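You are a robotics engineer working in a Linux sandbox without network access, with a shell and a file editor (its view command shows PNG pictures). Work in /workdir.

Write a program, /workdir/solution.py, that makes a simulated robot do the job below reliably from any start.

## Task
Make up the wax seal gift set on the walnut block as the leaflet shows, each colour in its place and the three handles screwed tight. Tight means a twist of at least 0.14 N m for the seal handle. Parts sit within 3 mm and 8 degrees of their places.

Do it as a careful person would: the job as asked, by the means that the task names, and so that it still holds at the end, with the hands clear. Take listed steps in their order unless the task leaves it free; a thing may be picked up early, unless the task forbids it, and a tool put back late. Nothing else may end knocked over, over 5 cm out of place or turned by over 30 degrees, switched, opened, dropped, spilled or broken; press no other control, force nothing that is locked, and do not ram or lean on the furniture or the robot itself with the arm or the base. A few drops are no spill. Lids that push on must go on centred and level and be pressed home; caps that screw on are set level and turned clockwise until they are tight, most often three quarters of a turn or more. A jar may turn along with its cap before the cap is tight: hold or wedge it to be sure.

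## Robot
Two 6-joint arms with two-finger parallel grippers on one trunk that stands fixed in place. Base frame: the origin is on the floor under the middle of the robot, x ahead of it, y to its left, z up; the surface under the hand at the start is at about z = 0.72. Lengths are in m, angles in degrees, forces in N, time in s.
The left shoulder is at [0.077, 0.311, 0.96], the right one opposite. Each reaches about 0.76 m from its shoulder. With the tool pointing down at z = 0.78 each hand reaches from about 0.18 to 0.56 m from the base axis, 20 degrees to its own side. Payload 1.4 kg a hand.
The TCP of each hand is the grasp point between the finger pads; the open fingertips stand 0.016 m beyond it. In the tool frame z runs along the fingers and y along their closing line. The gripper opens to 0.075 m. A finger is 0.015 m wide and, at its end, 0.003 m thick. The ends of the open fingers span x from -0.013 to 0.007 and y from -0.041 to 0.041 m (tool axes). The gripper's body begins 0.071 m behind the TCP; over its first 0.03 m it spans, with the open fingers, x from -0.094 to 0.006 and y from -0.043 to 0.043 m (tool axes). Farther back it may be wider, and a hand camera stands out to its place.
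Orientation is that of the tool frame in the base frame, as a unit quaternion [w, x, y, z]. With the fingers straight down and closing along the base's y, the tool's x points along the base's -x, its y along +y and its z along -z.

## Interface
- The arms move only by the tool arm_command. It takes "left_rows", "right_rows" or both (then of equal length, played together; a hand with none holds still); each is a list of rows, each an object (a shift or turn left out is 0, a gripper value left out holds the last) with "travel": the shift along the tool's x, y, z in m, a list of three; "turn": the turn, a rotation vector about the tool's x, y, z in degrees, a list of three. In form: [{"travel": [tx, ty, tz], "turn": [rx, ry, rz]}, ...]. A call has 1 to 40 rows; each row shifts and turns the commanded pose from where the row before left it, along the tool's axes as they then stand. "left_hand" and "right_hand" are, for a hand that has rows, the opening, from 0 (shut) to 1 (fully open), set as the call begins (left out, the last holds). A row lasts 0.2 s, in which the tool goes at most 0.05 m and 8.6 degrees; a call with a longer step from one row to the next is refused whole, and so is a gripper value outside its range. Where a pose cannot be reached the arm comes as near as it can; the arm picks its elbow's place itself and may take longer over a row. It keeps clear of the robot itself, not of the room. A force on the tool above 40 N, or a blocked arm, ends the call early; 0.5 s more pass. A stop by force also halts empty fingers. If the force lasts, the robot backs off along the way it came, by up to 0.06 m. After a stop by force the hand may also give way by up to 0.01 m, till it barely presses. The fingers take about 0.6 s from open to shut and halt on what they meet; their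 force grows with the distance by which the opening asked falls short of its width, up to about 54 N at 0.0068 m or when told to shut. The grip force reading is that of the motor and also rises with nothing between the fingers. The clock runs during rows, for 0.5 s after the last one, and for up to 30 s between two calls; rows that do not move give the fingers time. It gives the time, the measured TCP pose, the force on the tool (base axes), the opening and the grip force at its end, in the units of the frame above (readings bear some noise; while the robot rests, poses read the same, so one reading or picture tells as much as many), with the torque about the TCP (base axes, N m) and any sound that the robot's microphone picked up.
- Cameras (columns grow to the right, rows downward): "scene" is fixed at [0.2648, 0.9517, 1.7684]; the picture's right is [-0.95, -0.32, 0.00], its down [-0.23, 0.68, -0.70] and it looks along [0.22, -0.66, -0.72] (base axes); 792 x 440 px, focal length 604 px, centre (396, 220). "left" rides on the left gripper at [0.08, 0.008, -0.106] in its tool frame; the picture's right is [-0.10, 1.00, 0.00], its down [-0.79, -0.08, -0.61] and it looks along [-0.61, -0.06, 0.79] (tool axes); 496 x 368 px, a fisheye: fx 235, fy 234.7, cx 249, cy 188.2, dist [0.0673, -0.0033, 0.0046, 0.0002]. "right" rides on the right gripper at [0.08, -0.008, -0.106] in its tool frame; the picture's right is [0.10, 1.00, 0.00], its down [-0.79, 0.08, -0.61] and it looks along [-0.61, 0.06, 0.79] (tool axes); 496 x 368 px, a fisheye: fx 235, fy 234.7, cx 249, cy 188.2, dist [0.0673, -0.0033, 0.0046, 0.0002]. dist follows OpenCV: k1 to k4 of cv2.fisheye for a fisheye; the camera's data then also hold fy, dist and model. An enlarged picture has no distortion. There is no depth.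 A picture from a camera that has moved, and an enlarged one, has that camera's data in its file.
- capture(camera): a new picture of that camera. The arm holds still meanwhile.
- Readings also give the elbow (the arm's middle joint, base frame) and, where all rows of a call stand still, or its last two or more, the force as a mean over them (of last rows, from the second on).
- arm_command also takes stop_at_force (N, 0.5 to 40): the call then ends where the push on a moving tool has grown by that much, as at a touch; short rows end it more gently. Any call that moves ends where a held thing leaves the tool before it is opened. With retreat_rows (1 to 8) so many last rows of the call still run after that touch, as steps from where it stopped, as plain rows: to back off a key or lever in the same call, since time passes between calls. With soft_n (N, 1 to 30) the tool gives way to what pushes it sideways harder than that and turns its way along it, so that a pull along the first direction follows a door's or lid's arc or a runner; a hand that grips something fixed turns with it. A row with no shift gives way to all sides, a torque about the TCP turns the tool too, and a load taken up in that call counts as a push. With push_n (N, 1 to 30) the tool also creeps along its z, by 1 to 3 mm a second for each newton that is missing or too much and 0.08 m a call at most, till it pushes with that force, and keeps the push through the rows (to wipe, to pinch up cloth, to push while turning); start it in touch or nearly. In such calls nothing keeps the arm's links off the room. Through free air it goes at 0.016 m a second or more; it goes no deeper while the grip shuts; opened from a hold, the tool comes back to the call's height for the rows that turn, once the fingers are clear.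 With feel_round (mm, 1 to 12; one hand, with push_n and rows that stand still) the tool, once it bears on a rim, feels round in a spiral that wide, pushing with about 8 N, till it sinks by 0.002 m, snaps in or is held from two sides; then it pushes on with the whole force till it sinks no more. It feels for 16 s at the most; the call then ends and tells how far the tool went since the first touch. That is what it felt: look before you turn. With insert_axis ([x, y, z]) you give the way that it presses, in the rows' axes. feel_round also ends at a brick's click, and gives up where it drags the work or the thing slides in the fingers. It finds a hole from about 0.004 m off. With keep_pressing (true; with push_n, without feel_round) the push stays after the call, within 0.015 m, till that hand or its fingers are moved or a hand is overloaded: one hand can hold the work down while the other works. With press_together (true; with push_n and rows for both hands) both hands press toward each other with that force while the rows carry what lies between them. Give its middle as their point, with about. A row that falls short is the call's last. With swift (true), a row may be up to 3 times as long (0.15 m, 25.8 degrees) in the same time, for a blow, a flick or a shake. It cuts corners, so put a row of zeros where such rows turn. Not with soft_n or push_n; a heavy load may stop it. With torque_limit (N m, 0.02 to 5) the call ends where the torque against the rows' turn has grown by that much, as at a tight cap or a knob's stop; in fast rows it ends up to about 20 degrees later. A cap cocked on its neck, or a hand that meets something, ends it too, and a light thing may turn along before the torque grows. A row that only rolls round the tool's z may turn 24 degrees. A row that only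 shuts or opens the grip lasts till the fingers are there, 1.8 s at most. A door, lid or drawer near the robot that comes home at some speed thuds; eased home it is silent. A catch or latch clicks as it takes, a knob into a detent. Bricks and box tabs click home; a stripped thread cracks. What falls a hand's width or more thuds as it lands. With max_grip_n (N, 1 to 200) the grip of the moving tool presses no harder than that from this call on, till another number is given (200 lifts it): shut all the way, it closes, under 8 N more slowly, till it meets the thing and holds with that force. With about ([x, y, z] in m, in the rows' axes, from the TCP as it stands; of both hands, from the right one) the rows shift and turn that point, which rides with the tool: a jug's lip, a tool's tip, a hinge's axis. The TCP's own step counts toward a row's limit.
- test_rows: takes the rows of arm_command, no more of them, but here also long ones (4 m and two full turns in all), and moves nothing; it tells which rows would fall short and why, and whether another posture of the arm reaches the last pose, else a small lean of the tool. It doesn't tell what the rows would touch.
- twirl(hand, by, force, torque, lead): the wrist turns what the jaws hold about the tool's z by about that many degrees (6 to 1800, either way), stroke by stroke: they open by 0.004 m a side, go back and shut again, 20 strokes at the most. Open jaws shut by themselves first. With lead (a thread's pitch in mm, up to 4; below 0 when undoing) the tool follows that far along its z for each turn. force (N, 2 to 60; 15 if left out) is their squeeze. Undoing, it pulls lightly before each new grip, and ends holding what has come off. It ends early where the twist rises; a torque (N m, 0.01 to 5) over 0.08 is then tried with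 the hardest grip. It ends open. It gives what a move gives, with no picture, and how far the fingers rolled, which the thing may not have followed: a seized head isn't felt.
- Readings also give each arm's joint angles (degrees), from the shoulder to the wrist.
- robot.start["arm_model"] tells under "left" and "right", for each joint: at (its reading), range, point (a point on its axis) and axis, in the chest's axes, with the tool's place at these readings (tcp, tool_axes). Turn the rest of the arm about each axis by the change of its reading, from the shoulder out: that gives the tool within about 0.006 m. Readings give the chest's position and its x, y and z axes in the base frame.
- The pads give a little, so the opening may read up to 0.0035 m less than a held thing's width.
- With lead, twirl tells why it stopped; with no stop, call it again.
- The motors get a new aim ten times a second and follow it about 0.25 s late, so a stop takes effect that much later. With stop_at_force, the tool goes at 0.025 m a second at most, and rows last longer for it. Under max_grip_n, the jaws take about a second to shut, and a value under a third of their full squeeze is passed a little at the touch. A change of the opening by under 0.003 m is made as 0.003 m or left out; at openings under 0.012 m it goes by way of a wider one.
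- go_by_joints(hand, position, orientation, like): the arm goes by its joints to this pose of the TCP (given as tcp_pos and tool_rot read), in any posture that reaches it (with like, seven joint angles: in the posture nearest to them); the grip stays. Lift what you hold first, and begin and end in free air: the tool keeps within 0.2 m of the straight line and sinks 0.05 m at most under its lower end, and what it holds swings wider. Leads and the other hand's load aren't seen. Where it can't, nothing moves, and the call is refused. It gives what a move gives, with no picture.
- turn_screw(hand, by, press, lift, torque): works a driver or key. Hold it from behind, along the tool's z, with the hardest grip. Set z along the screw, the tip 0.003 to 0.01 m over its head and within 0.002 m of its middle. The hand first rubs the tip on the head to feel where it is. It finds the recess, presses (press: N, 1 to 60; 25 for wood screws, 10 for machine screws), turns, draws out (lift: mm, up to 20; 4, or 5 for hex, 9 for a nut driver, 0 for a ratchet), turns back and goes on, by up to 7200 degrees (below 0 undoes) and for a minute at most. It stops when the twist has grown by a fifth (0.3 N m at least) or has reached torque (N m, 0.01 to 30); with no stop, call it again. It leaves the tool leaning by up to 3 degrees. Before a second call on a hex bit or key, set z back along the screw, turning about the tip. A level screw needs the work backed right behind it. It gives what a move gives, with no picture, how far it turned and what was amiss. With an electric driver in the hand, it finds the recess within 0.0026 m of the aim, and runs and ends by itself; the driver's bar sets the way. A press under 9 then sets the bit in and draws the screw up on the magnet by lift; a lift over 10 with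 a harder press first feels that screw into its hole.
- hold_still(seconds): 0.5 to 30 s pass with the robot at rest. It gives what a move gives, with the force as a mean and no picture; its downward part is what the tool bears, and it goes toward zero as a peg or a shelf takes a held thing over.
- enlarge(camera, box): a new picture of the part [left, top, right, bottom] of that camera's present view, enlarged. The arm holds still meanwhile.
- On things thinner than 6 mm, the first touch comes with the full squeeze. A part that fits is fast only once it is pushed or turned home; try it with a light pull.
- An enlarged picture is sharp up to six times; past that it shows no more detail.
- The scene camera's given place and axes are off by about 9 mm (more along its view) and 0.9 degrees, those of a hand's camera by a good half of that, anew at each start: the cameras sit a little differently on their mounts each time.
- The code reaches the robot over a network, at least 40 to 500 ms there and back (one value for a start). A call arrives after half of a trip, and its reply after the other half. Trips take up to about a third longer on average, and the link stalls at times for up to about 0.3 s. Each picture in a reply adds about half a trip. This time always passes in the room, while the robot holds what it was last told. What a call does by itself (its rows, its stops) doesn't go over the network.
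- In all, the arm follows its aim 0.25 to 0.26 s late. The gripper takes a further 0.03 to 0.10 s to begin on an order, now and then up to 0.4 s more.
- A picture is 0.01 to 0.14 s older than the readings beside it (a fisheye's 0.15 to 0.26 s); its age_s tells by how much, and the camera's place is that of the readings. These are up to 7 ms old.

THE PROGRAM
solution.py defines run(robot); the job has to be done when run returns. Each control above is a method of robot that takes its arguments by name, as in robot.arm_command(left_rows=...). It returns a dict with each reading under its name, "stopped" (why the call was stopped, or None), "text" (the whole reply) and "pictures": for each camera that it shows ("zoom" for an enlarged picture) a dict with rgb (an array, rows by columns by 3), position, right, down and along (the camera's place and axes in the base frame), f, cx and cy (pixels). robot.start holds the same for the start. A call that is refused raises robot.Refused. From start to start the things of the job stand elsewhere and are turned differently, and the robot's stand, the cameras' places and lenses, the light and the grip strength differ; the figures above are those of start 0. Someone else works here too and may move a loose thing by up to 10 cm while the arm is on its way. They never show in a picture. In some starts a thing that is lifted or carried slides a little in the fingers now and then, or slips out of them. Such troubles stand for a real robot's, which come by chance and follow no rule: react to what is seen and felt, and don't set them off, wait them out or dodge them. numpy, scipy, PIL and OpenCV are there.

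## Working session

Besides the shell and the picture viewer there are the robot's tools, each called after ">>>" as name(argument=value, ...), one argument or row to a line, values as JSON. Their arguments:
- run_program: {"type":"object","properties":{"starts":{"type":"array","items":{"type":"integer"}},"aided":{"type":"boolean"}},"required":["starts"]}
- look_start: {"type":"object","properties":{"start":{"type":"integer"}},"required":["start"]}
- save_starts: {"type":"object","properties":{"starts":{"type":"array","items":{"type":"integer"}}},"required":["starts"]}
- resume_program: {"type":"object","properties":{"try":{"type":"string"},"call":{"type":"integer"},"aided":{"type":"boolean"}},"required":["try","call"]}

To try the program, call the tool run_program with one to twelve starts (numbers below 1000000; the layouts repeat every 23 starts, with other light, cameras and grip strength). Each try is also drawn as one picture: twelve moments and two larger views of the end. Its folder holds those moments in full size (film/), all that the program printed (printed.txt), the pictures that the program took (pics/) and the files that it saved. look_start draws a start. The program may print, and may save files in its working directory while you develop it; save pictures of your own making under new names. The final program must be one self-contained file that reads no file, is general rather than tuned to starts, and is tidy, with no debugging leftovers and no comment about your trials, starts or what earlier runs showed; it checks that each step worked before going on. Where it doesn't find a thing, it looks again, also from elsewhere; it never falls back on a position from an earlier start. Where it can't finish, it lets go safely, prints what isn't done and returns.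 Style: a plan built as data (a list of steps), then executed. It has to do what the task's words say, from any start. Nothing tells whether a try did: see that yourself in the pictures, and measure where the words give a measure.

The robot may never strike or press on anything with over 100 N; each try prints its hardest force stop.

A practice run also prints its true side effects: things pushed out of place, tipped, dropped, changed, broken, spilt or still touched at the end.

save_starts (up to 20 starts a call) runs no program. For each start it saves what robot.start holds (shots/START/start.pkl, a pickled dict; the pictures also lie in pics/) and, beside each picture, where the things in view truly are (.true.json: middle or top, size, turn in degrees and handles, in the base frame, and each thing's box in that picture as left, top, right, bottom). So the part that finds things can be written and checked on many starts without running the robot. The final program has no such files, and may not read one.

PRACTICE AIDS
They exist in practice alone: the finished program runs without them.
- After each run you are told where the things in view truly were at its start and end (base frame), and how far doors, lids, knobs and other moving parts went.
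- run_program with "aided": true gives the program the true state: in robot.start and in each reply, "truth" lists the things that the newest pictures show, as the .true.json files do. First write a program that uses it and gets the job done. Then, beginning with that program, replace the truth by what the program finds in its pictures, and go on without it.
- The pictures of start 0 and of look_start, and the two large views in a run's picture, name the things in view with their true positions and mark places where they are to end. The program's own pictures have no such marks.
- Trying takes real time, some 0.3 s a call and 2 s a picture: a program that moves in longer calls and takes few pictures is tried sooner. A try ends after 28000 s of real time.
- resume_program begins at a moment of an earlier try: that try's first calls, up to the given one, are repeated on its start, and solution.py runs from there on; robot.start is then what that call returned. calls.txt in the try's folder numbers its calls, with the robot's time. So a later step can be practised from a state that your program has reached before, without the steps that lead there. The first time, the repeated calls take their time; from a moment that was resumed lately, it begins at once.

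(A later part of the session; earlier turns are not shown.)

```bash
cd /workdir/dev && sed -n 261,500p work.py
```

```text
                seen = max(found, key=lambda s: s.score)
            else:
                self.failed_grips.append(seen.pose @ take.grip)
                self.lose(part, seen.pose)
                seen, hand = self.find(part), None
        raise Setback(f"the {part.name} is not seen the same way twice")

    def scoop(self, hand, grip, take):
        """With slanting jaws, slides the lower fingertip along the table in under a handle and keeps it down."""
        side = -int(np.sign(grip[2, 1]))
        finger = apply(grip @ shift(side * Y * take.opening / 2), FINGERS[side].corners)
        ahead = unit(-side * grip[:3, 1] * [1, 1, 0])
        touching = shift(-Z * (SURFACE.gap(finger).min() + MM)) @ grip
        path = [shift(ahead * mm * MM) @ touching for mm in range(-6, 5, 2)]
        hand.follow(between(hand.pose, path[0], 4 * MM) + path, pressing=True)
        for mm in (3, 5, 7):
            if hand.read("contact_force")[2] < 9:
                hand.follow([shift(-Z * mm * MM) @ path[-1]], pressing=True)

    def draw_near(self, rake, T):
        path = [T @ P for P in rake.path]
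        down, up = ([shift(Z * mm * MM) @ P for mm in range(3, 25, 3)] for P in (path[0], path[-1]))
        rake.hand.move(down[-1], 10 * MM)
        rake.hand.follow(down[::-1] + path + up)

    def pick_up(self, part, goal):
        for _ in range(8):
            take, seen, route = self.approach(part, goal)
            if isinstance(take, Take):
                break
            self.draw_near(take, seen.pose)
        else:
            raise Setback(f"the {part.name} stays out of reach")
        hand, grip = take.hand, seen.pose @ take.grip
        self.failed_grips.append(grip)
        hand.move(hovering(grip, 24 * MM), opening=take.opening)
        if take.makeshift and abs(grip[2, 1]) > 0.4:
            self.scoop(hand, grip, take)
        else:
            hand.move(grip, 5 * MM, stop_at_force=10)
        hand.shut(part.form.squeeze)
        width = hand.width + part.form.squeeze * PAD_GIVE
        if abs(width - take.width) > 3.5 * MM:
            raise Setback(f"the fingers have missed the {part.name}")
        hand.load = Load(part, part.form.as_felt(take.hold, width), width)
        self.sightings = [s for s in self.sightings if s is not seen and (s.part is not part or s.score > LIKELY)]
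        hand.move(shift(0.015 * Z) @ hovering(hand.pose, HOVER - 0.015))
        self.watch(hand)
        self.failed_grips.pop()
        return take, route

    def release(self, hand):
        hand.open(hand.load.width + 2 * NARROW_GAP + MM)
        self.withdraw(hand)

    def set_down(self, hand, T):
        part, hold, _ = hand.load
        self.travel(hand, shift(Z * 0.04) @ T @ hold)
        with suppress(Setback):
            self.watch(hand)
        hand.move(shift(Z * 0.02) @ T @ hand.load.hold)
        lowest = apply(T, part.form.shape.corners)[:, 2].min()
        hand.move(shift(Z * (TABLE - PRESS - lowest)) @ T @ hand.load.hold, 4 * MM, pressing=True)
        self.release(hand)
        self.lose(part, T)

    def fetch(self, part, goal):
        """Gets a part into a hand in such a way that it can be put at its goal."""
        for _ in range(5):
            take, route = self.pick_up(part, goal)
            hand = take.hand
            T, arrived = route.put(hand, hand.load.hold, hand.load.width, take.makeshift)
            if T is None:
                raise Setback(f"the {part.name} is held awkwardly")
            if arrived:
                return hand, T
            self.set_down(hand, T)
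        raise Setback(f"the {part.name} does not come to lie handily")

    def gather(self):
        """Brings in the handles that have rolled far off, while none stands on the block in the arms' way."""
        for part in [part for part in PARTS.values() if part.form is HANDLE]:
            seen = max((s for s in self.sightings if s.part is part), key=lambda s: s.score, default=None)
            if seen and remote(self.hands, middle_of(part, seen.pose)):
                take, route = self.pick_up(part, seat_of("square pocket") @ shift(Z * ON_STUD))
                T, _ = route.put(take.hand, take.hand.load.hold, take.hand.load.width, makeshift=True)
                if T is None:
                    raise Setback(f"there is no place for the {part.name}")
                self.set_down(take.hand, T)

    def insert(self, hand, goal, depth):
        """Lines the held part up over its goal, where a rim stands this high, and lowers it home.

        A stick that catches on the rim with one end is tried again toward the other. Otherwise a part that catches
        feels round, also nearer and farther, which the camera is least sure of."""
        part, obstacles, spot = hand.load.part, Obstacles(self.things()), middle_of(hand.load.part, goal)
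        aside, downhill = np.zeros(3), None

        def above(height):
            return shift(Z * height + aside) @ goal @ hand.load.hold

        self.travel(hand, above(depth + 25 * MM))
        T = self.watch(hand)
        away = unit((spot - (hand.pose @ hand.mount)[:3, 3]) * [1, 1, 0])
        for farther, radius in ((0, 0), (0, 3), (0, 4.5), (-2, 3), (4, 3), (-2, 4.5)):
            step, radius = (farther * away, radius) if downhill is None else (2 * downhill, 0)
            goal, aside = nearest_turn(part.form, goal, T), aside + step * MM
            if hand.room(above(0)) < 2 or obstacles.crowding(above(depth - MM)[None], *np.full((2, 1), hand.width)) == np.inf:
                break
            hand.follow([above(depth + mm * MM) for mm in (14, 9, 4)])
            self.watch(hand, spot)
            down = [above(z) for z in np.linspace(depth + 3 * MM, depth - PRESS, 4)]
            hand.follow(down + [shift(p) @ down[-1] for p in spiral(radius)] + [above(-2.5 * MM)], pressing=True)
            T = self.watch(hand, spot)
            if highest_corner(part.form, T, goal) < depth / 2 and length(middle_of(part, T)[:2] - spot[:2]) < 5 * MM:
                return goal
            downhill = -np.sign(T[2, 0] * T[0, 0]) * X if part.form is STICK and abs(T[2, 0]) > 0.03 else None
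        if part.form is HANDLE or highest_corner(part.form, T, goal) > depth + 3 * MM:
            raise Setback(f"the {part.name} does not go in")
        return goal

    def put(self, name, goal, depth):
        part = PARTS[name]
        hand, goal = self.fetch(part, goal)
        self.placed[name] = self.insert(hand, goal, depth)
        self.sightings = [s for s in self.sightings if s.part is not part]
        self.release(hand)
        return hand

    def lay(self, name, pocket):
        if name not in self.placed:
            hand, part = self.put(name, seat_of(pocket), POCKET_DEPTH), PARTS[name]
            view = self.observe(hand, middle_of(part, self.placed[name]), part.form.shape.radius + 0.03, [name])
            if not self.sits(view, hand, name):
                self.check(name)

    def recover(self):
        """After a setback, sets down what is still held and takes the hands out of the things."""
        for hand in self.hands:
            if hand.holding:
                with suppress(Setback):
                    self.put_aside(hand)
            if hand.holding:
                with suppress(Setback):
                    hand.move(shift(Z * (TABLE - hand.pose[2, 3])) @ hand.pose, 5 * MM, stop_at_force=8, pressing=True)
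            if hand.load:
                self.lose(hand.load.part, hand.carried()[0][1])
            if hand.anchors and not hand.parked:
                with suppress(Setback):
                    hand.open(max(hand.width + 8 * MM, 15 * MM))
                    self.withdraw(hand)

    def put_aside(self, hand):
        hand.move(shift(Z * 0.03) @ hand.pose)
        part, hold, width = hand.load
        T, _ = Route(part.form, HERE, self.hands, Obstacles(self.things())).put(hand, hold, width, makeshift=True)
        if T is not None:
            self.set_down(hand, T)

    # Screwing

    def stroke(self, name):
        """The hand and the poses for a long clockwise stroke round a standing handle, with steep fingers if possible."""
        obstacles, options = Obstacles(self.fixed([name]) + self.loose()), []
        bulb = shift(np.r_[self.placed[name][:2, 3], 58 * MM + (ON_STUD + SCREWED_HOME) / 2 - POCKET_DEPTH])
        for hand, lean in product(self.hands, range(10, 56, 5)):
            poses = np.array([bulb @ tool_pose([0, 0, 0], heading, lean) @ shift(-PADS) for heading in range(720, 0, -6)])
            free = (hand.room(poses) > 12) & (hand.angles(poses)[:, 2] > BENT_ELBOW) & (hand.room(poses @ shift(-HOVER * Z)) > 6)
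            free[free] = obstacles.crowding(poses[free], *np.outer([STROKE_OPENING, 27 * MM], np.ones(free.sum()))) < 2.5
            for first, last in np.flatnonzero(np.diff(np.r_[False, free, False])).reshape(-1, 2):
                spare = max(0, last - first - 25) // 2
                worth = min(last - first, 25) - np.interp(lean, [0, 40, 55], [0, 5, 16])
                options += [(worth, hand, poses[first + spare:last - spare])] * int(last - first > 5)
        if not options:
            raise Setback(f"there is no room to turn the {name}")
        return max(options, key=lambda o: o[0])[1:]

    def examine(self, hand, name, die):
        """Looks at a handle on its die, and tells the gap between the two."""
        seat, blockers = self.placed[die], hand.gripper() + self.fixed([name, die])
        view = self.observe(hand, seat[:3, 3] + 0.03 * Z, 0.06, [name], anchor=False)
        D, _ = refit(view, PARTS[die], seat, blockers + [(HANDLE.shape, self.placed[name])], 4, [0.7, 0.7, 3], np.zeros(3))
        H, score = refit(view, PARTS[name], D @ inv(seat) @ self.placed[name], blockers, 3, [0.4, 0.4, 3], np.zeros(3))
        if score < LIKELY:
            raise Setback(f"the {name} does not show on its die")
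        gap = (inv(D) @ H)[2, 3] - SCREWED_HOME
        self.placed[name] = seat @ shift(Z * np.clip(SCREWED_HOME + gap, SCREWED_HOME, ON_STUD))
        return gap

    def rehearse(self, hand, poses, name, die):
        """Goes backward along a stroke with open fingers, and tells the poses to aim at so as to follow it truly."""
        self.travel(hand, poses[-1] @ shift(-HOVER * Z), STROKE_OPENING)
        self.examine(hand, name, die)
        marks, errors = [len(poses) - 1, len(poses) // 2, 0], []
        for last, mark in zip(marks[:1] + marks, marks):
            hand.follow(between(hand.pose, poses[last], 10 * MM) + list(poses[mark:last][::-1]), STROKE_PACE)
            self.examine(hand, name, die)
            errors.append(hand.error)
        errors = interp1d(marks, errors, axis=0)(range(len(poses)))
        return np.array([nudged(T, *-error) for T, error in zip(poses, errors)])

    def twist(self, hand, poses, piece):
        """Turns through a stroke piece by piece, and tells how far it got and whether the handle withstood."""
        for end in range(piece, len(poses) + piece - 1, piece):
            hand.follow(shift(-Z * PRESS) @ poses[end - piece + 1:end + 1], STROKE_PACE, pressing=True)
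            if hand.read("wrist_torque")[2] > TWIST:
                return end, True
        return len(poses), False

    def screw_on(self, name, die):
        """Sets a handle on its die's stud and turns it stroke by stroke, till it has twice withstood the twist."""
        if self.amiss(name, slack=6 * MM):
            self.lose(PARTS[name], self.placed[name])
            self.check(die)
        if die not in self.placed:
            raise Setback(f"the {die} is not in its pocket")
        if name not in self.placed:
            self.put(name, self.placed[die] @ shift(Z * ON_STUD), STUD_TOP - ON_STUD)
        hand, poses = self.stroke(name)
        poses = self.rehearse(hand, poses, name, die)
        gap, stops, turned = self.placed[name][2, 3] + POCKET_DEPTH - SCREWED_HOME, 0, 0
        while turned < 3000 and stops < 4:
            hand.error = np.zeros((2, 3))
            hand.shut(STROKE_GRIP if turned < 2000 else 200)
            if abs(hand.width - 26 * MM) > 3 * MM:
                raise Setback(f"the fingers have missed the {name}")
            end, withstood = self.twist(hand, poses, 5 if gap < 1.5 * MM or stops else len(poses))
            hand.open(STROKE_OPENING)
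            gap, stops, turned = self.examine(hand, name, die), (stops + 1) * withstood, turned + 6 * end
            if stops > 1 and gap < 1.5 * MM:
                self.placed[name] = self.placed[die] @ shift(Z * SCREWED_HOME)
                return self.withdraw(hand)
            hand.error = np.zeros((2, 3))
            hand.follow(poses[end::-1], STROKE_PACE)
        raise Setback(f"the {name} does not get tight")
```

```bash
cd /workdir/dev && cat tr.py; cat sm.sh; cat mo.py; ls ../runs | tail -25; df -h /workdir | tail -1
```

```text
# ---- development tracing
import pickle, time, base64, traceback
np.set_printoptions(precision=1, suppress=True, linewidth=250)
_T = dict(calls=0, t=0, truth=None, views=[], marks=[], f=open("trace.txt", "w", buffering=1), t0=time.process_time())
def note(*a): print("%3d %4.0f" % (_T["calls"], _T["t"]), *a, file=_T["f"])
def _p(T): return "%s r%s" % (T[:3, 3] * 1000, turn_of(T))
class Recorder:
    def __init__(s, robot):
        s.robot, s.start, s.Refused = robot, robot.start, robot.Refused
        if RESUME:
            s.start = s.hold_still(seconds=.5)
            s.start["pictures"] = {n: s.capture(camera=n)["pictures"][n] for n in SIDE}
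    def __getattr__(s, k):
        def call(**a):
            r = getattr(s.robot, k)(**a); _T["calls"] += 1; _T["t"] = r.get("time_s", _T["t"])
            if "truth" in r: _T["truth"] = [t for t in r["truth"] if "size" in t]
            if k == "arm_command":
                h = "left" if "left_rows" in a else "right"; F = np.array(r[h + "_contact_force"])
                odd = [l for l in r["text"].split("\n") if ":" not in l[:26] or any(w in l.lower() for w in ("sound", "hear", "short", "reach"))]
                odd = [l for l in odd if l.strip() and "joints allow" not in l]
                if r["stopped"] or odd or length(F) > 12: note("  !", h, "F", F, r["stopped"] or "", " | ".join(odd)[:260])
            return r
        return call
def _wrap(cls, name, after=None, before=None):
    f = getattr(cls, name)
    def g(self, *a, **k):
        b = before(self, *a, **k) if before else None
        r = f(self, *a, **k)
        if after: after(r, b, self, *a, **k)
        return r
    setattr(cls, name, g)
def _view(v, b, h, window):
    v.rec = dict(call=_T["calls"], hand=h.name, window=list(window), pose=v.pose, f=v.f, centre=v.centre, items=[], truth=_T["truth"], reading=h.reading, base=h.base, bias=h.bias, mount=h.mount, width=h.width, joints=h.read("joint angles"), error=h.error, load=h.load and (h.load.part.name, h.load.hold))
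    _T["views"].append(v.rec)
_wrap(Hand, "enlarge", _view)
_wrap(Hand, "calibrate", lambda r, b, h: note("calibrate", h.name, r, _p(inv(b) @ h.mount)), lambda h: h.mount)
_localise, _fit = localise, fit
def fit(*a, **k):
    r = _fit(*a, **k); _T["q"] = max(_T.get("q", 0), r[1]); return r
def localise(view, tool, point, placed, blockers):
    _T["q"] = 0; T, shown = _localise(view, tool, point, placed, blockers); r, p = offset(tool, T)
    if _T["q"]: note("   loc q%.2f shown%.2f" % (_T["q"], shown), r, p * 1000)
    view.rec["loc"], view.rec["shown"], view.rec["blockers"], view.rec["point"] = _T["q"], shown, len(blockers), point
    view.rec["placed"] = dict(_T["bench"].placed)
    if shown: view.rec["pose"] = T @ view.rec["mount"]
    return T, shown
_wrap(Bench, "__init__", lambda r, b, s, robot: _T.update(bench=s))
def _learnt(r, b, h, tool, anchor):
    if len(h.anchors) > b[0]: note("   anchor", h.name, len(h.anchors), "innov", b[1][0], b[1][1] * 1000, "bias", h.bias, "base", inv(h.base)[:3, 3] * 1000)
_wrap(Hand, "correct", _learnt, lambda h, tool, anchor: (len(h.anchors), offset(h.reckoned(), tool)))
_detect = detect
def detect(view, *a):
    S = _detect(view, *a); view.rec["items"] += [(s.part.name, s.pose, s.score) for s in S]
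    note("   see", "; ".join("%s %.2f %s t%.0f" % (s.part.name[:9], s.score, (middle_of(s.part, s.pose) * 1000).round().astype(int), angle(s.pose[:3, 2], Z)) + (" " + _near(s.part, s.pose)) * bool(s.distance < .3 and s.score > .4) for s in S))
    return S
_refit, _astray = refit, astray
def refit(view, part, T, *a, **k):
    r = _refit(view, part, T, *a, **k)
    view.rec["items"].append((part.name, *r)); d = offset(T @ shift(part.form.shape.middle), r[0] @ shift(part.form.shape.middle))
    note("   fit", part.name, "q%.2f" % r[1], "at", r[0][:3, 3] * 1000, "t%.1f" % angle(r[0][:3, 2], Z), "moved", d[0], d[1] * 1000, _near(part, r[0]))
    return r
def astray(*a):
    r = _T["astray"] = _astray(*a); return r
def _near(part, T):
    if not _T["truth"]: return ""
    B = [t for v in _T["views"] for t in v["truth"] or [] if "walnut" in t["name"]]
    if not B: return ""
    o = np.array(B[0]["centre"]) + [0, 0, .01]; c = middle_of(part, T)
    t = min([t for t in _T["truth"] if part.name.split()[-1] in t["name"]], key=lambda t: length(t["centre"] - o - c), default=None)
    return "" if t is None else "TRUE%s t%s" % (((t["centre"] - o - c) * 1000).round().astype(int), t["tilt"])
def _take(k, b, R, T, sur):
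    G = T @ k.grip
    if isinstance(k, Rake): return note(" RAKE", k.hand.name, "cost %.1f n%d lean%.0f room%.0f" % (k.cost, len(k.path), angle(G[:3, 2], -Z), k.hand.room(G)), "at", middle_of(PARTS["pink handle"], T) * 1000)
    note(" take", k.hand.name, "MAKESHIFT" * int(k.makeshift), "cost %.1f w%.0f open%.0f lean%.0f roll%.0f skew%.0f room%.0f" % (k.cost, k.width * 1000, k.opening * 1000, angle(G[:3, 2], -Z), angle(G[:3, 1], Z) - 90, length(offset(k.grip, k.hold)[0]), k.hand.room(G)))
_wrap(Route, "take", _take)
_wrap(Bench, "draw_near", lambda r, *a: note(" DRAWN"))
_wrap(Route, "put", lambda r, *a, **k: note(" put", r[1], r[0] is not None and _p(r[0])))
_wrap(Hand, "shut", lambda r, b, h, f: note("  shut w%.1f g%s" % (h.width * 1000, h.read("finger_force")), "F", h.read("contact_force")))
_wrap(Bench, "sits", lambda r, b, s, v, h, n, *a: note(" sits", n, r, "%.1f" % (_T.get("astray", 0) * 1000)))
_wrap(Bench, "stroke", lambda r, b, s, n: note(" stroke", r[0].name, len(r[1]) * 6, "lean%.0f" % angle(r[1][0][:3, 2], -Z)))
_wrap(Bench, "examine", lambda r, b, s, h, *a: note("  gap %.1f" % (r * 1000), "err", h.error[1] * 1000, "F", h.read("contact_force"), "M", h.read("wrist_torque")))
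def _settled(r, b, h):
    d = length(h.reading[:3, 3] - b[0][:3, 3]) * 1000; _T.setdefault("settles", []).append((_T["calls"] - b[1], d))
    if _T["calls"] - b[1] > 2 or d > 3: note("   settle", h.name, _T["calls"] - b[1], "%.1f" % d, np.array(h.read("joint angles")).round().astype(int))
_wrap(Hand, "settle", _settled, lambda h: (h.reading, _T["calls"]))
_wrap(Hand, "follow", lambda r, b, h, poses, *a, **k: k.get("pressing") and note("  pressed", offset(poses[-1], h.pose)[1] * 1000, offset(poses[-1], h.pose)[0], "F", h.read("contact_force"), "M", h.read("wrist_torque"), "w%.1f" % (h.width * 1000)))
_wrap(Hand, "follow", lambda r, b, h, poses, *a, **k: h.load and len(poses) == 3 and not k and note("  lag", offset(poses[-1], h.pose)[1] * 1000))
_hc = highest_corner
def highest_corner(*a):
    r = _hc(*a); note("  corner %.1f" % (r * 1000)); return r
import sys
_wrap(Bench, "recover", None, lambda s: note("RECOVER", "" if isinstance(sys.exc_info()[1], Setback) else "CRASH " + traceback.format_exc()))
_init = Setback.__init__
def _said(s, *a):
    note("SETBACK", *a); _init(s, *a); _T["setbacks"] = _T.get("setbacks", 0) + 1
    if _T["setbacks"] > LIMIT: raise _Enough
class _Enough(BaseException): pass
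Setback.__init__ = _said
def _state(b):
    return dict(hands=[dict(mount=h.mount, base=h.base, error=h.error, bias=h.bias, doubt=h.doubt, aim=h.aim, anchors=list(h.anchors), parked=h.parked) for h in b.hands], sightings=[(s.part.name, s.pose, s.score, s.distance) for s in b.sightings], placed=dict(b.placed))
_attempt = attempt
def attempt(bench, step, *a, **k):
    i = PLAN.index(step)
    if RESUME:
        S = pickle.loads(base64.b64decode(RESUME))
        if i < S["step"] and not _T.get("resumed"): return True
        if i == S["step"] and not _T.get("resumed"):
            _T["resumed"] = True; _T["calls"] += S["call"]
            for h, d in zip(bench.hands, S["hands"]): h.__dict__.update(d)
            bench.sightings = [Sighting(PARTS[n], *r) for n, *r in S["sightings"]]; bench.placed = S["placed"]
    if STEPS and i not in STEPS: return True
    note("STEP", i, step.aim, "cpu %.0f" % (time.process_time() - _T["t0"])); _T["marks"].append(dict(_state(bench), step=i, call=_T["calls"]))
    return _attempt(bench, step, *a, **k)
_run = run
def run(robot):
    try: _run(Recorder(robot))
    except _Enough: print("dev limit on setbacks")
    except Exception: note("CRASH", traceback.format_exc()); raise
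    finally:
        note("END cpu %.0f rss %d" % (time.process_time() - _T["t0"], __import__("resource").getrusage(0).ru_maxrss / 1024)); pickle.dump(dict(views=_T["views"], marks=_T["marks"], settles=_T.get("settles")), open("log.pkl", "wb"))
#!/bin/bash
# one line per start: steps, | = goal put, S = set down, c = insertion try, X = setback, t = stroke
for d in /workdir/runs/$(printf %03d $1)_start*; do echo -n "${d##*start}> "; awk '/STEP/{if(n!="")printf "%s:%s ", n, c; n=$4; c=""} /put True/{c=c"|"} /put False/{c=c"S"} /corner/{c=c"c"} /SETBACK/{c=c"X"} / stroke /{c=c"T"} /shut w2[4-7].* g[3-9][0-9]\.|shut w2[4-7].* g[4-9]/{k++} /END/{e=$0} END{printf "%s:%s [%s]\n", n, c, e}' $d/trace.txt | sed -E 's/\b[0-9]+: //g'; done
"""mo.py RUN start:call ... [cols= w=] raw pictures (o: with overlay)"""
import sys; from ov import *
A=dict(a.split('=') for a in sys.argv[2:] if '=' in a); ims=[]
for a in sys.argv[2:]:
    if '=' in a: continue
    s,c=a.split(':'); o=c.endswith('o'); c=c.rstrip('o')
    if c.startswith('f'):
        f=sorted(glob.glob(rundir(sys.argv[1],s)+'/film/*.png'))[int(c[1:])]; im=Image.open(f).convert('RGB'); c=f.split('/')[-1]
    else:
        r=views(sys.argv[1],s)[int(c)]; v=getview(sys.argv[1],s,r)
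        im=Image.fromarray(overlay(v,[(FIXTURE,HERE,(0,255,255))]*('loc' in r)+[(PARTS[n].form.shape,T,(255,0,255)) for n,T,q in r['items']]) if o else v.rgb)
    ImageDraw.Draw(im).text((3,15),'%s:%s'%(s,c),fill=(255,255,0)); ims.append(np.array(im))
mont(ims,cols=int(A.get('cols',3)),w=int(A['w']) if 'w' in A else None)
029_start34
029_start55
029_start57
029_start78
029_start9
030_start1
030_start10
030_start25
030_start28
030_start3
030_start31
030_start34
030_start4
030_start7
030_start9
031_start69
031_start71
031_start72
031_start73
031_start74
031_start75
031_start76
031_start77
031_start79
031_start80
/dev/vda        252G  3.7G   78G   5% /
```

```bash
cd /workdir/runs && cat 031_start71/printed.txt | head -40; echo; cat 031_start79/printed.txt | head; grep -n "exam\|Setback\|STEP" 031_start79/trace.txt | tail -70
```

```text
Setback on the way to the blue stick in slot 3: the fingers have missed the blue stick
Setback on the way to the blue stick in slot 3: the blue stick is not seen the same way twice
Setback on the way to the blue stick in slot 3: the blue stick is not seen the same way twice
Setback on the way to the blue stick in slot 3: there is no way to grip the blue stick
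Setback on the way to the blue stick in slot 3: the fingers have missed the blue stick

Setback on the way to the pink handle tight on the hexagonal die: the pink handle does not show on its die
Setback on the way to the pink handle tight on the hexagonal die: the pink handle does not show on its die
1:  0    0 STEP 0 the block found cpu 0
11: 32   64 STEP 1 the table looked over cpu 17
28: 61  116 STEP 2 the red stick in slot 1 cpu 31
50: 91  154 STEP 3 the green stick in slot 2 cpu 33
73:119  185 STEP 4 the blue stick in slot 3 cpu 36
104:154  226 STEP 5 the purple stick in slot 4 cpu 38
129:181  259 STEP 6 the sticks checked cpu 42
139:184  262 STEP 7 the tea light in the round pocket cpu 42
160:211  297 STEP 8 the square die in the square pocket cpu 44
182:241  338 STEP 9 the hexagonal die in the hexagonal pocket cpu 50
208:271  385 STEP 10 the triangular die in the triangular pocket cpu 58
240:305  431 STEP 11 the tea light and the dies checked cpu 64
250:311  444 STEP 12 the handles within easy reach cpu 64
270:354  528 STEP 13 the teal handle tight on the square die cpu 79
404:548  921 STEP 14 the pink handle tight on the hexagonal die cpu 93
472:623 1064 STEP 14 the pink handle tight on the hexagonal die cpu 99
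501:646 1105 STEP 14 the pink handle tight on the hexagonal die cpu 100
590:759 1336 STEP 15 the yellow handle tight on the triangular die cpu 105
719:925 1633 STEP 16 the whole set checked cpu 114
```

```bash
cd /workdir/runs && sed -n 404,590p 031_start79/trace.txt | cut -c1-200
```

```text
548  921 STEP 14 the pink handle tight on the hexagonal die cpu 93
551  927    see pink hand 0.51 [-186   55  -16] t85 TRUE[ 2 -1  0] t83; yellow ha 0.70 [-130  -44  -12] t95 TRUE[2 0 0] t97
551  927  take left  cost 1.1 w27 open49 lean34 roll-1 skew0 room30
554  935    see pink hand 0.66 [-187   55  -17] t85 TRUE[ 3 -1  1] t83; yellow ha 0.16 [-116  -39   -7] t102
554  935  take left  cost -0.4 w27 open49 lean34 roll1 skew0 room28
559  942   shut w25.3 g34.0 F [0.7, -0.1, -1.0]
561  944   lag [ 0.  -0.4 -0.8]
562  944    fit pink handle q0.87 at [-193.7   16.3   22.6] t84.5 moved [1.1 2.9 0.4] [-0.  -1.3 -0.9] TRUE[2 1 2] t83
562  944  put True [  36.  -100.    14.2] r[  0.   0. 108.]
566  957    loc q0.52 shown0.09 [ 0.4 -0.   0.1] [-0.7  3.5 -0.3]
566  957    fit pink handle q0.83 at [ 34.4 -94.6  43.7] t1.5 moved [ 0.7  0.4 -1.7] [ 0.3 -0.5  0. ] TRUE[0 0 0] t1
568  960   lag [-0.8  0.5  0.1]
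569  960    loc q0.48 shown0.18 [ 0.   0.1 -0. ] [ 0.4  0.4 -0.4]
569  960    fit pink handle q0.81 at [ 35.9 -99.1  21.9] t1.1 moved [-1.1 -0.5 -2.6] [-0.1  0.6 -0. ] TRUE[0 0 0] t2
571  963   pressed [ 0.2 -1.4  5.6] [-0.6 -0.1 -0.4] F [-0.1, 0.8, 2.6] M [0.04, 0.04, 0.01] w25.3
572  963    loc q0.48 shown0.18 [-0.1 -0.1 -0. ] [ 0.2 -0.3  0.7]
572  963    fit pink handle q0.76 at [  36.3 -101.5   18.1] t0.3 moved [0.9 0.4 1.8] [-0.1  0.3  0. ] TRUE[1 0 0] t1
572  963   corner 3.9
574  966   lag [-0.3 -0.1  1.4]
575  966    loc q0.47 shown0.18 [ 0.1  0.1 -0.3] [-1.7 -2.2 -0.4]
575  966    fit pink handle q0.82 at [  33.7 -102.1   23.3] t0.3 moved [0.  0.1 0.5] [-0.   0.2  0. ] TRUE[0 0 0] t1
577  971   pressed [ 2.  -5.   5.7] [-1.5 -0.8 -0.5] F [1.9, -0.3, 2.4] M [0.01, 0.06, 0.01] w25.3
578  971    loc q0.47 shown0.17 [-0.1  0.   0. ] [0.7 0.5 0.3]
578  971    fit pink handle q0.62 at [  38.6 -103.6   18.1] t1.0 moved [ 2.6  1.  -0.9] [-0.3  0.9  0.2] TRUE[ 0 -1 -1] t1
578  971   corner 4.0
580  974   lag [-1.1  0.1  0.2]
581  974    loc q0.49 shown0.18 [ 0.1 -0.1  0.1] [-0.6 -0.5 -0.3]
581  974    fit pink handle q0.70 at [ 33.9 -99.8  22.1] t0.9 moved [ 0.7  0.1 -0.2] [-0.1 -0.   0. ] TRUE[ 1 -1 -1] t0
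584  984   pressed [ 0.1 -2.2  2.7] [-0.9 -0.3 -0.5] F [0.1, -0.8, 1.0] M [-0.05, -0.03, 0.02] w25.6
585  984    loc q0.47 shown0.17 [-0.1  0.1  0.1] [ 0.5  0.7 -0.3]
585  984    fit pink handle q0.69 at [  36.1 -100.6   14.3] t0.8 moved [ 1.5  0.7 -1.6] [-0.1  1.   0. ] TRUE[ 1 -1  0] t1
585  984   corner 0.2
588  988  stroke left 132 lean40
591  992    loc q0.48 shown0.21 [ 0.5 -0.2  0.1] [-0.6  2.3 -0.4]
591  992    fit hexagonal die q0.00 at [  36.  -100.    -6.8] t0.0 moved [0. 0. 0.] [0. 0. 0.] TRUE[ 1 -1 -1] t0
591  992    fit pink handle q0.95 at [  36.  -100.    14.4] t1.5 moved [ 1.5  0.1 -0.1] [ 0.1 -1.   0.1] TRUE[1 0 0] t0
591  992   gap 5.2 err [-0.6  2.3 -0.4] F [0.8, -0.2, 1.6] M [-0.01, 0.03, -0.01]
594  995    loc q0.48 shown0.21 [-0.1  0.   0.2] [ 0.7  1.8 -0.5]
594  995    fit hexagonal die q0.00 at [  36.  -100.    -6.8] t0.0 moved [0. 0. 0.] [0. 0. 0.] TRUE[ 1 -1 -1] t0
594  995    fit pink handle q0.94 at [  36.  -100.    14.4] t1.2 moved [1.2 0.1 0.2] [ 0.1 -0.8  0.2] TRUE[1 0 0] t0
594  995   gap 5.2 err [ 0.1  4.1 -0.9] F [-4.2, 0.8, -0.2] M [0.04, 0.03, -0.05]
597 1000    loc q0.45 shown0.19 [0.2 0.2 0.1] [-0.9 -1.2 -0.5]
597 1000    fit hexagonal die q0.74 at [ 35.6 -99.8  -6.1] t1.2 moved [-0.3 -1.2 -0.1] [-0.7  0.2  0.7] TRUE[ 2 -1 -1] t0
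597 1000    fit pink handle q0.59 at [ 35.3 -99.8  14.4] t2.2 moved [1.8 2.8 0.4] [ 2.  -1.3 -0.6] TRUE[1 0 0] t0
597 1000   gap 4.4 err [-0.9  2.9 -1.4] F [0.7, 0.9, 0.1] M [0.0, -0.01, 0.01]
600 1006    loc q0.43 shown0.28 [-0.8 -0.1 -0.3] [ 0.5 -0.3 -1.1]
600 1006    fit hexagonal die q0.77 at [  35.9 -100.5   -6.5] t1.1 moved [ 0.5 -1.  -0. ] [-0.3 -0.6  0.3] TRUE[ 1  0 -1] t0
600 1006    fit pink handle q0.56 at [  35.7 -100.7   14. ] t1.8 moved [-1.7  2.3 -0.1] [1.6 1.1 0.1] TRUE[ 0 -1  1] t0
600 1006   gap 4.5 err [-0.3  2.7 -2.5] F [-3.7, 4.9, -0.6] M [-0.04, 0.02, -0.03]
601 1008   shut w25.9 g41.9 F [-2.4, 3.0, -2.3]
603 1016   pressed [ 0.1  1.8 -0.2] [ 0.6 -0.5  0.8] F [-4.2, 0.7, -0.5] M [0.06, -0.02, 0.05] w25.6
605 1018    loc q0.46 shown0.21 [ 0.4 -0.2  0.2] [-0.5  3.  -0.9]
605 1018    fit hexagonal die q0.00 at [  36.  -100.    -6.8] t0.0 moved [0. 0. 0.] [0. 0. 0.] TRUE[ 0  0 -1] t0
605 1018    fit pink handle q0.88 at [  36.  -100.    13.7] t0.6 moved [ 0.6 -0.1  0.1] [-0.1 -0.4 -0. ] TRUE[0 0 0] t0
605 1018   gap 4.5 err [-0.5  3.  -0.9] F [-4.5, 1.6, -0.5] M [0.01, -0.03, 0.02]
608 1029   shut w25.6 g40.8 F [-3.4, 3.4, -1.2]
610 1037   pressed [1.8 1.3 1. ] [ 0.5 -0.2  0.7] F [-5.3, 2.7, 0.7] M [0.03, -0.03, 0.06] w25.6
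612 1038    loc q0.47 shown0.21 [ 0.5 -0.1  0.1] [-0.7  2.8 -1. ]
612 1038    fit hexagonal die q0.00 at [  36.  -100.    -6.8] t0.0 moved [0. 0. 0.] [0. 0. 0.] TRUE[ 0  0 -1] t0
612 1038    fit pink handle q0.92 at [  36.  -100.    13.7] t1.2 moved [ 1.2 -0.2  0.2] [-0.1 -0.8 -0. ] TRUE[0 1 0] t0
612 1038   gap 4.5 err [-0.7  2.8 -1. ] F [-3.8, 1.0, 0.3] M [0.01, -0.03, 0.02]
616 1050   shut w25.6 g41.0 F [-3.1, 2.8, -0.6]
618 1058   pressed [1.8 1.4 0.5] [ 0.8 -0.2  0.6] F [-4.3, 1.5, 1.2] M [0.04, -0.02, 0.03] w25.6
620 1060    loc q0.45 shown0.21 [ 0.4 -0.2  0.1] [-1.   2.5 -1.5]
620 1060    fit hexagonal die q0.00 at [  36.  -100.    -6.8] t0.0 moved [0. 0. 0.] [0. 0. 0.] TRUE[ 0  0 -1] t0
620 1060    fit pink handle q0.00 at [  36.  -100.    13.7] t0.0 moved [0. 0. 0.] [0. 0. 0.] TRUE[ 0  0 -1] t0
620 1060 SETBACK the pink handle does not show on its die
620 1060 RECOVER 
623 1064 STEP 14 the pink handle tight on the hexagonal die cpu 99
626 1069    loc q0.45 shown0.29 [0.4 0.  0.4] [-1.3  1.7 -1.4]
626 1069    anchor left 14 innov [0.4 0.  0.4] [-1.3  1.7 -1.4] bias [-0.8 -0.2  0.1  2.9  1.8 -0.3] base [504.1 125.  750.6]
626 1069    fit pink handle q0.65 at [ 35.6 -99.7  12.7] t1.1 moved [0.9 0.7 0.1] [ 0.1 -0.3 -1. ] TRUE[0 0 0] t0
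626 1069  sits pink handle True 1.1
626 1069  stroke left 132 lean40
629 1075    loc q0.48 shown0.21 [ 0.6 -0.2  0. ] [-0.9  1.5 -0.4]
629 1075    fit hexagonal die q0.00 at [  36.  -100.    -6.8] t0.0 moved [0. 0. 0.] [0. 0. 0.] TRUE[ 0  0 -1] t0
629 1075    fit pink handle q0.95 at [  35.9 -100.    12.5] t1.5 moved [ 1.5 -0.1  0. ] [-0.1 -1.  -1.2] TRUE[0 1 0] t0
629 1075   gap 3.3 err [-0.9  1.5 -0.4] F [0.1, 0.1, 1.3] M [0.05, -0.01, -0.02]
632 1078    loc q0.48 shown0.21 [-0.   0.1  0.2] [ 0.9  2.2 -0.8]
632 1078    fit hexagonal die q0.59 at [  36.4 -100.    -6.9] t0.1 moved [ 0.1 -0.1 -2.5] [ 0.4  0.  -0.1] TRUE[ 0  0 -1] t0
632 1078    fit pink handle q0.94 at [  36.3 -100.    12.9] t1.4 moved [ 1.3 -0.4  0.1] [-0.3 -0.8  0.4] TRUE[0 1 0] t0
632 1078   gap 3.8 err [-0.   3.7 -1.2] F [1.8, -0.8, 0.0] M [0.03, 0.02, 0.01]
635 1083    loc q0.44 shown0.19 [-0.1  0.3  0. ] [-1.2 -0.6 -0.3]
635 1083    fit hexagonal die q0.68 at [ 35.5 -99.6  -6.2] t1.4 moved [-0.4 -1.3 -4.4] [-0.8  0.5  0.6] TRUE[ 1  0 -1] t0
635 1083    fit pink handle q0.57 at [ 35.1 -99.5  12.9] t2.6 moved [2.2 3.3 0.3] [ 2.3 -1.5 -0.7] TRUE[0 1 0] t0
635 1083   gap 3.1 err [-1.2  3.1 -1.5] F [1.2, -0.3, -0.2] M [0.02, 0.0, -0.04]
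638 1089    loc q0.44 shown0.29 [-0.8 -0.3 -0.2] [ 0.7 -0.6 -0.8]
638 1089    fit hexagonal die q0.73 at [  35.6 -100.2   -6.4] t1.2 moved [ 0.6 -1.  -4.2] [-0.6 -0.3  0.4] TRUE[ 1  0 -1] t0
638 1089    fit pink handle q0.59 at [  35.2 -100.4   12.7] t1.8 moved [-1.7  2.4 -0.4] [1.6 1.1 0.1] TRUE[0 0 0] t0
638 1089   gap 3.2 err [-0.5  2.5 -2.3] F [-3.5, 3.6, 0.3] M [-0.03, 0.0, 0.01]
639 1091   shut w25.6 g41.2 F [-3.3, 3.0, -1.0]
641 1100   pressed [0.1 1.1 1.7] [0.2 0.2 0.9] F [0.1, 0.8, 1.9] M [0.03, 0.03, 0.07] w25.6
643 1101    loc q0.47 shown0.21 [ 0.4 -0.1  0.2] [-0.8  2.5 -0.8]
643 1101    fit hexagonal die q0.00 at [  36.  -100.    -6.8] t0.0 moved [0. 0. 0.] [0. 0. 0.] TRUE[ 0  0 -1] t0
643 1101    fit pink handle q0.00 at [  36.  -100.    12.4] t0.0 moved [0. 0. 0.] [0. 0. 0.] TRUE[0 0 0] t0
643 1101 SETBACK the pink handle does not show on its die
643 1101 RECOVER 
646 1105 STEP 14 the pink handle tight on the hexagonal die cpu 100
649 1110    loc q0.44 shown0.29 [0.4 0.  0.3] [-1.7  1.7 -1.1]
649 1110    fit pink handle q0.64 at [ 35.8 -99.8  12. ] t1.2 moved [ 0.9  0.7 -0.1] [ 0.3 -0.4 -0.3] TRUE[0 0 0] t0
649 1110  sits pink handle True 0.9
649 1110  stroke left 132 lean40
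652 1116    loc q0.47 shown0.21 [ 0.5 -0.2  0. ] [-0.8  1.7 -0.4]
652 1116    fit hexagonal die q0.00 at [  36.  -100.    -6.8] t0.0 moved [0. 0. 0.] [0. 0. 0.] TRUE[ 0  0 -1] t0
652 1116    fit pink handle q0.95 at [  35.9 -100.    12.2] t1.3 moved [ 1.3 -0.1 -0.1] [-0.1 -0.9 -0.1] TRUE[0 1 0] t0
652 1116   gap 3.0 err [-0.8  1.7 -0.4] F [-3.7, 0.9, -0.3] M [0.0, 0.01, 0.0]
655 1119    loc q0.48 shown0.21 [-0.1 -0.   0.3] [ 1.1  2.3 -0.2]
655 1119    fit hexagonal die q0.00 at [  36.  -100.    -6.8] t0.0 moved [0. 0. 0.] [0. 0. 0.] TRUE[ 0  0 -1] t0
655 1119    fit pink handle q0.97 at [  36.  -100.    12.2] t1.1 moved [ 1.1 -0.2 -0. ] [-0.1 -0.7 -0.1] TRUE[0 1 0] t0
655 1119   gap 3.0 err [ 0.2  3.9 -0.7] F [0.5, 0.3, 0.9] M [0.0, 0.02, -0.01]
659 1125    loc q0.44 shown0.19 [0.1 0.3 0.1] [-1.4 -0.7 -0.4]
659 1125    fit hexagonal die q0.69 at [ 35.5 -99.6  -6.1] t1.4 moved [-0.3 -1.4 -3.7] [-0.8  0.5  0.7] TRUE[ 1 -1 -1] t0
659 1125    fit pink handle q0.58 at [ 35.2 -99.5  12.6] t2.3 moved [1.9 3.1 0.4] [ 2.2 -1.3 -0.3] TRUE[0 1 0] t0
659 1125   gap 2.7 err [-1.2  3.2 -1.1] F [-2.0, 0.6, 0.7] M [-0.03, 0.0, -0.04]
662 1131    loc q0.43 shown0.29 [-0.9 -0.3 -0.3] [ 0.5 -0.7 -1.2]
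662 1131    fit hexagonal die q0.74 at [  35.5 -100.2   -6.4] t1.3 moved [ 0.8 -0.9 -4.8] [-0.7 -0.4  0.4] TRUE[ 1  0 -1] t0
662 1131    fit pink handle q0.57 at [  35.2 -100.5   12.3] t1.9 moved [-2.1  2.4 -0.3] [ 1.6  1.4 -0. ] TRUE[0 0 0] t0
662 1131   gap 2.7 err [-0.7  2.4 -2.3] F [-4.2, 4.2, -0.3] M [-0.02, 0.01, -0.05]
663 1133   shut w25.6 g41.9 F [0.3, -0.4, -1.3]
665 1142   pressed [-0.2  1.6  0.3] [ 0.3 -0.   1.1] F [-4.7, 2.4, 0.6] M [0.04, -0.01, 0.06] w25.6
667 1143    loc q0.45 shown0.21 [ 0.5 -0.2  0.3] [-0.3  2.7 -0.8]
667 1143    fit hexagonal die q0.00 at [  36.  -100.    -6.8] t0.0 moved [0. 0. 0.] [0. 0. 0.] TRUE[ 0  0 -1] t0
667 1143    fit pink handle q0.91 at [  36.  -100.    11.8] t0.9 moved [ 0.9 -0.1  0.1] [-0.1 -0.6 -0.1] TRUE[0 1 1] t0
667 1143   gap 2.6 err [-0.3  2.7 -0.8] F [-3.9, 1.3, 0.5] M [0.04, -0.03, 0.05]
670 1154   shut w25.3 g40.9 F [2.6, -1.1, 3.1]
672 1162   pressed [-0.  -1.1  4.9] [-1.  -0.   0.8] F [-4.2, 1.5, 3.5] M [-0.03, 0.07, 0.06] w25.3
674 1164    loc q0.45 shown0.21 [ 0.5 -0.1  0.1] [-0.6  3.  -0.9]
674 1164    fit hexagonal die q0.00 at [  36.  -100.    -6.8] t0.0 moved [0. 0. 0.] [0. 0. 0.] TRUE[ 1  0 -1] t0
674 1164    fit pink handle q0.98 at [  36.  -100.    11.1] t1.2 moved [ 1.2 -0.1  0.1] [-0.1 -0.8 -0.7] TRUE[1 1 0] t0
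674 1164   gap 1.9 err [-0.6  3.  -0.9] F [1.1, -0.4, 0.1] M [0.0, 0.01, 0.02]
677 1175   shut w25.6 g40.5 F [-1.6, 2.0, 0.6]
679 1184   pressed [2.5 1.2 1. ] [ 0.  -0.3  0.9] F [-4.9, 1.5, 1.0] M [0.03, -0.03, 0.06] w25.6
681 1185    loc q0.46 shown0.21 [ 0.5 -0.1  0.2] [-0.7  2.7 -0.5]
681 1185    fit hexagonal die q0.00 at [  36.  -100.    -6.8] t0.0 moved [0. 0. 0.] [0. 0. 0.] TRUE[ 1 -1 -1] t0
681 1185    fit pink handle q0.78 at [  36.  -100.    10.7] t0.9 moved [ 0.9 -0.1  0. ] [-0.  -0.6 -0.4] TRUE[1 0 1] t0
681 1185   gap 1.5 err [-0.7  2.7 -0.5] F [-2.2, 0.6, 1.2] M [0.01, -0.03, 0.01]
684 1196   shut w25.6 g41.4 F [-4.5, 3.8, -1.6]
686 1204   pressed [2.5 1.1 1.3] [ 0.2 -0.4  0.8] F [-4.2, 1.3, 0.8] M [0.01, -0.08, 0.07] w25.6
688 1206    loc q0.46 shown0.21 [ 0.5 -0.1  0.1] [-1.   2.  -0.6]
688 1206    fit hexagonal die q0.00 at [  36.  -100.    -6.8] t0.0 moved [0. 0. 0.] [0. 0. 0.] TRUE[ 1 -1 -1] t0
688 1206    fit pink handle q0.87 at [  36.  -100.    10.6] t0.8 moved [ 0.8 -0.1  0. ] [-0.  -0.6 -0.1] TRUE[1 0 0] t0
688 1206   gap 1.4 err [-1.   2.  -0.6] F [-2.5, 0.1, 0.1] M [0.02, -0.06, 0.04]
691 1217   shut w25.6 g41.3 F [-3.7, 3.5, -1.5]
693 1221   pressed [0.6 2.8 0.2] [ 1.2 -0.4  0.8] F [1.8, -2.0, 2.4] M [0.1, 0.06, 0.02] w25.6
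695 1224   pressed [1.8 2.9 0.1] [ 0.8 -0.4  0.7] F [0.6, -0.8, 3.2] M [0.18, 0.07, 0.04] w25.6
697 1227   pressed [ 1.9  1.6 -0. ] [ 0.5 -0.5  0.7] F [-3.0, 0.9, 0.7] M [0.04, -0.06, 0.03] w25.6
699 1230   pressed [2.7 1.5 0.3] [ 0.4 -0.5  0.4] F [-4.3, 1.4, 0.2] M [-0.01, -0.03, 0.01] w25.6
701 1233   pressed [2.4 1.3 0. ] [ 0.4 -0.6  0.7] F [-2.9, 1.6, 2.0] M [0.07, -0.06, 0.04] w25.6
703 1234    loc q0.45 shown0.21 [ 0.4 -0.2  0.1] [-1.   2.1 -0.3]
703 1234    fit hexagonal die q0.00 at [  36.  -100.    -6.8] t0.0 moved [0. 0. 0.] [0. 0. 0.] TRUE[ 1 -1 -1] t0
703 1234    fit pink handle q0.88 at [  36.  -100.     9.8] t0.9 moved [ 0.9 -0.1  0.1] [-0.  -0.6 -0.9] TRUE[1 0 1] t0
703 1234   gap 0.6 err [-1.   2.1 -0.3] F [-2.5, 0.2, 1.1] M [0.01, 0.0, 0.03]
706 1245   shut w25.6 g41.0 F [-3.5, 2.5, -2.2]
708 1250   pressed [1.6 2.  0. ] [ 1.  -0.7  0.8] F [1.9, -2.0, 2.1] M [0.12, 0.06, 0.03] w25.6
710 1253   pressed [2.  1.4 0.2] [ 0.6 -0.5  0.6] F [1.7, 1.1, 3.0] M [-0.04, 0.13, -0.04] w25.6
713 1256   pressed [2.2 0.9 0.3] [ 0.1 -0.5  0.5] F [-3.1, 1.1, -0.2] M [0.01, -0.05, 0.02] w25.6
715 1260   pressed [2.2 0.9 0.5] [ 0.2 -0.6  0.3] F [-2.9, 0.2, 0.0] M [-0.02, -0.04, 0.02] w25.6
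717 1262   pressed [1.8 0.5 0.6] [-0.1 -0.7  0.5] F [1.8, -0.5, 1.3] M [-0.02, -0.03, 0.03] w25.6
719 1263    loc q0.42 shown0.21 [ 0.4 -0.2  0.3] [-0.9  2.8 -0.8]
719 1263    fit hexagonal die q0.00 at [  36.  -100.    -6.8] t0.0 moved [0. 0. 0.] [0. 0. 0.] TRUE[ 1 -1 -1] t0
719 1263    fit pink handle q0.96 at [  36.  -100.    10.3] t1.2 moved [1.2 0.1 0.2] [ 0.  -0.8  0.5] TRUE[ 1  0 -1] t0
719 1263   gap 1.1 err [-0.9  2.8 -0.8] F [0.8, 0.5, 0.7] M [-0.03, -0.05, -0.02]
722 1274   shut w25.9 g41.8 F [-3.7, 3.7, -0.7]
724 1279   pressed [0.8 2.9 0.5] [ 1.  -0.5  0.8] F [2.4, -2.1, 3.9] M [0.15, 0.14, 0.08] w25.9
726 1282   pressed [2.2 2.8 0.6] [ 0.7 -0.3  0.7] F [1.3, -1.6, 3.0] M [0.13, 0.04, 0.04] w25.9
729 1285   pressed [2.2 1.9 0.5] [ 0.4 -0.6  0.3] F [-2.2, 0.6, 1.5] M [0.02, -0.04, 0.02] w25.9
732 1289   pressed [2.2 0.4 1.1] [ 0.1 -0.6  0.5] F [-4.9, 1.4, 0.3] M [0.01, -0.06, 0.01] w25.9
734 1292   pressed [2.1 0.3 1. ] [ 0.4 -0.8  0.6] F [-4.1, 2.1, 0.8] M [-0.02, -0.1, 0.04] w25.9
736 1293    loc q0.41 shown0.21 [ 0.5 -0.2  0.2] [-1.3  2.4 -0.9]
736 1293    fit hexagonal die q0.00 at [  36.  -100.    -6.8] t0.0 moved [0. 0. 0.] [0. 0. 0.] TRUE[ 1 -1 -1] t0
736 1293    fit pink handle q0.94 at [  36.  -100.     9.5] t1.0 moved [1.  0.1 0.3] [ 0.1 -0.7 -0.7] TRUE[1 0 0] t0
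736 1293   gap 0.3 err [-1.3  2.4 -0.9] F [1.0, -1.1, -0.1] M [0.03, -0.03, 0.02]
739 1304   shut w25.6 g40.4 F [4.5, -3.8, -0.1]
741 1309   pressed [1.8 2.5 0.4] [ 0.8 -0.7  0.8] F [1.6, -1.5, 2.2] M [0.09, 0.05, 0.02] w25.6
744 1312   pressed [1.9 1.4 0.4] [ 0.1 -0.2  1.3] F [-3.3, 1.7, 1.0] M [-0.02, -0.01, 0.16] w25.6
746 1315   pressed [2.4 1.9 0.8] [-0.1  0.   2.5] F [-2.2, -0.4, 0.8] M [0.02, -0.02, 0.41] w25.3
748 1317    loc q0.44 shown0.19 [ 0.5 -0.1  0.1] [-1.5  2.2 -0.9]
748 1317    fit hexagonal die q0.67 at [ 36.  -99.6  -6.1] t1.3 moved [-0.9 -1.  -4.6] [-0.2  0.6  0.7] TRUE[ 1 -2 -1] t0
748 1317    fit pink handle q0.66 at [ 35.8 -99.4   9.2] t2.7 moved [ 3.4  2.1 -0.2] [ 1.4 -2.3 -1. ] TRUE[0 0 0] t0
748 1317   gap -0.7 err [-1.5  2.2 -0.9] F [-0.4, 0.3, 0.0] M [-0.03, -0.02, 0.03]
752 1326   shut w25.3 g41.3 F [-1.9, 3.0, -0.1]
754 1331   pressed [3.6 1.8 0.7] [-0.2 -0.8  2.3] F [2.3, -2.0, 1.0] M [0.03, -0.01, 0.33] w25.3
756 1332    loc q0.44 shown0.21 [ 0.5 -0.3  0.1] [-2.4  0.6 -2.6]
756 1332    fit hexagonal die q0.70 at [ 35.6 -99.9  -6.6] t1.5 moved [ 0.8 -1.3 -3.5] [-0.7 -0.1  0.2] TRUE[ 2 -1 -1] t0
756 1332    fit pink handle q0.51 at [  35.3 -100.2    8.8] t2.0 moved [-0.5  3.4 -0.9] [ 2.3  0.2 -0.6] TRUE[ 0 -1  1] t0
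756 1332   gap -0.6 err [-2.4  0.6 -2.6] F [2.5, -2.5, -0.4] M [0.01, -0.01, 0.01]
759 1336 STEP 15 the yellow handle tight on the triangular die cpu 105
```

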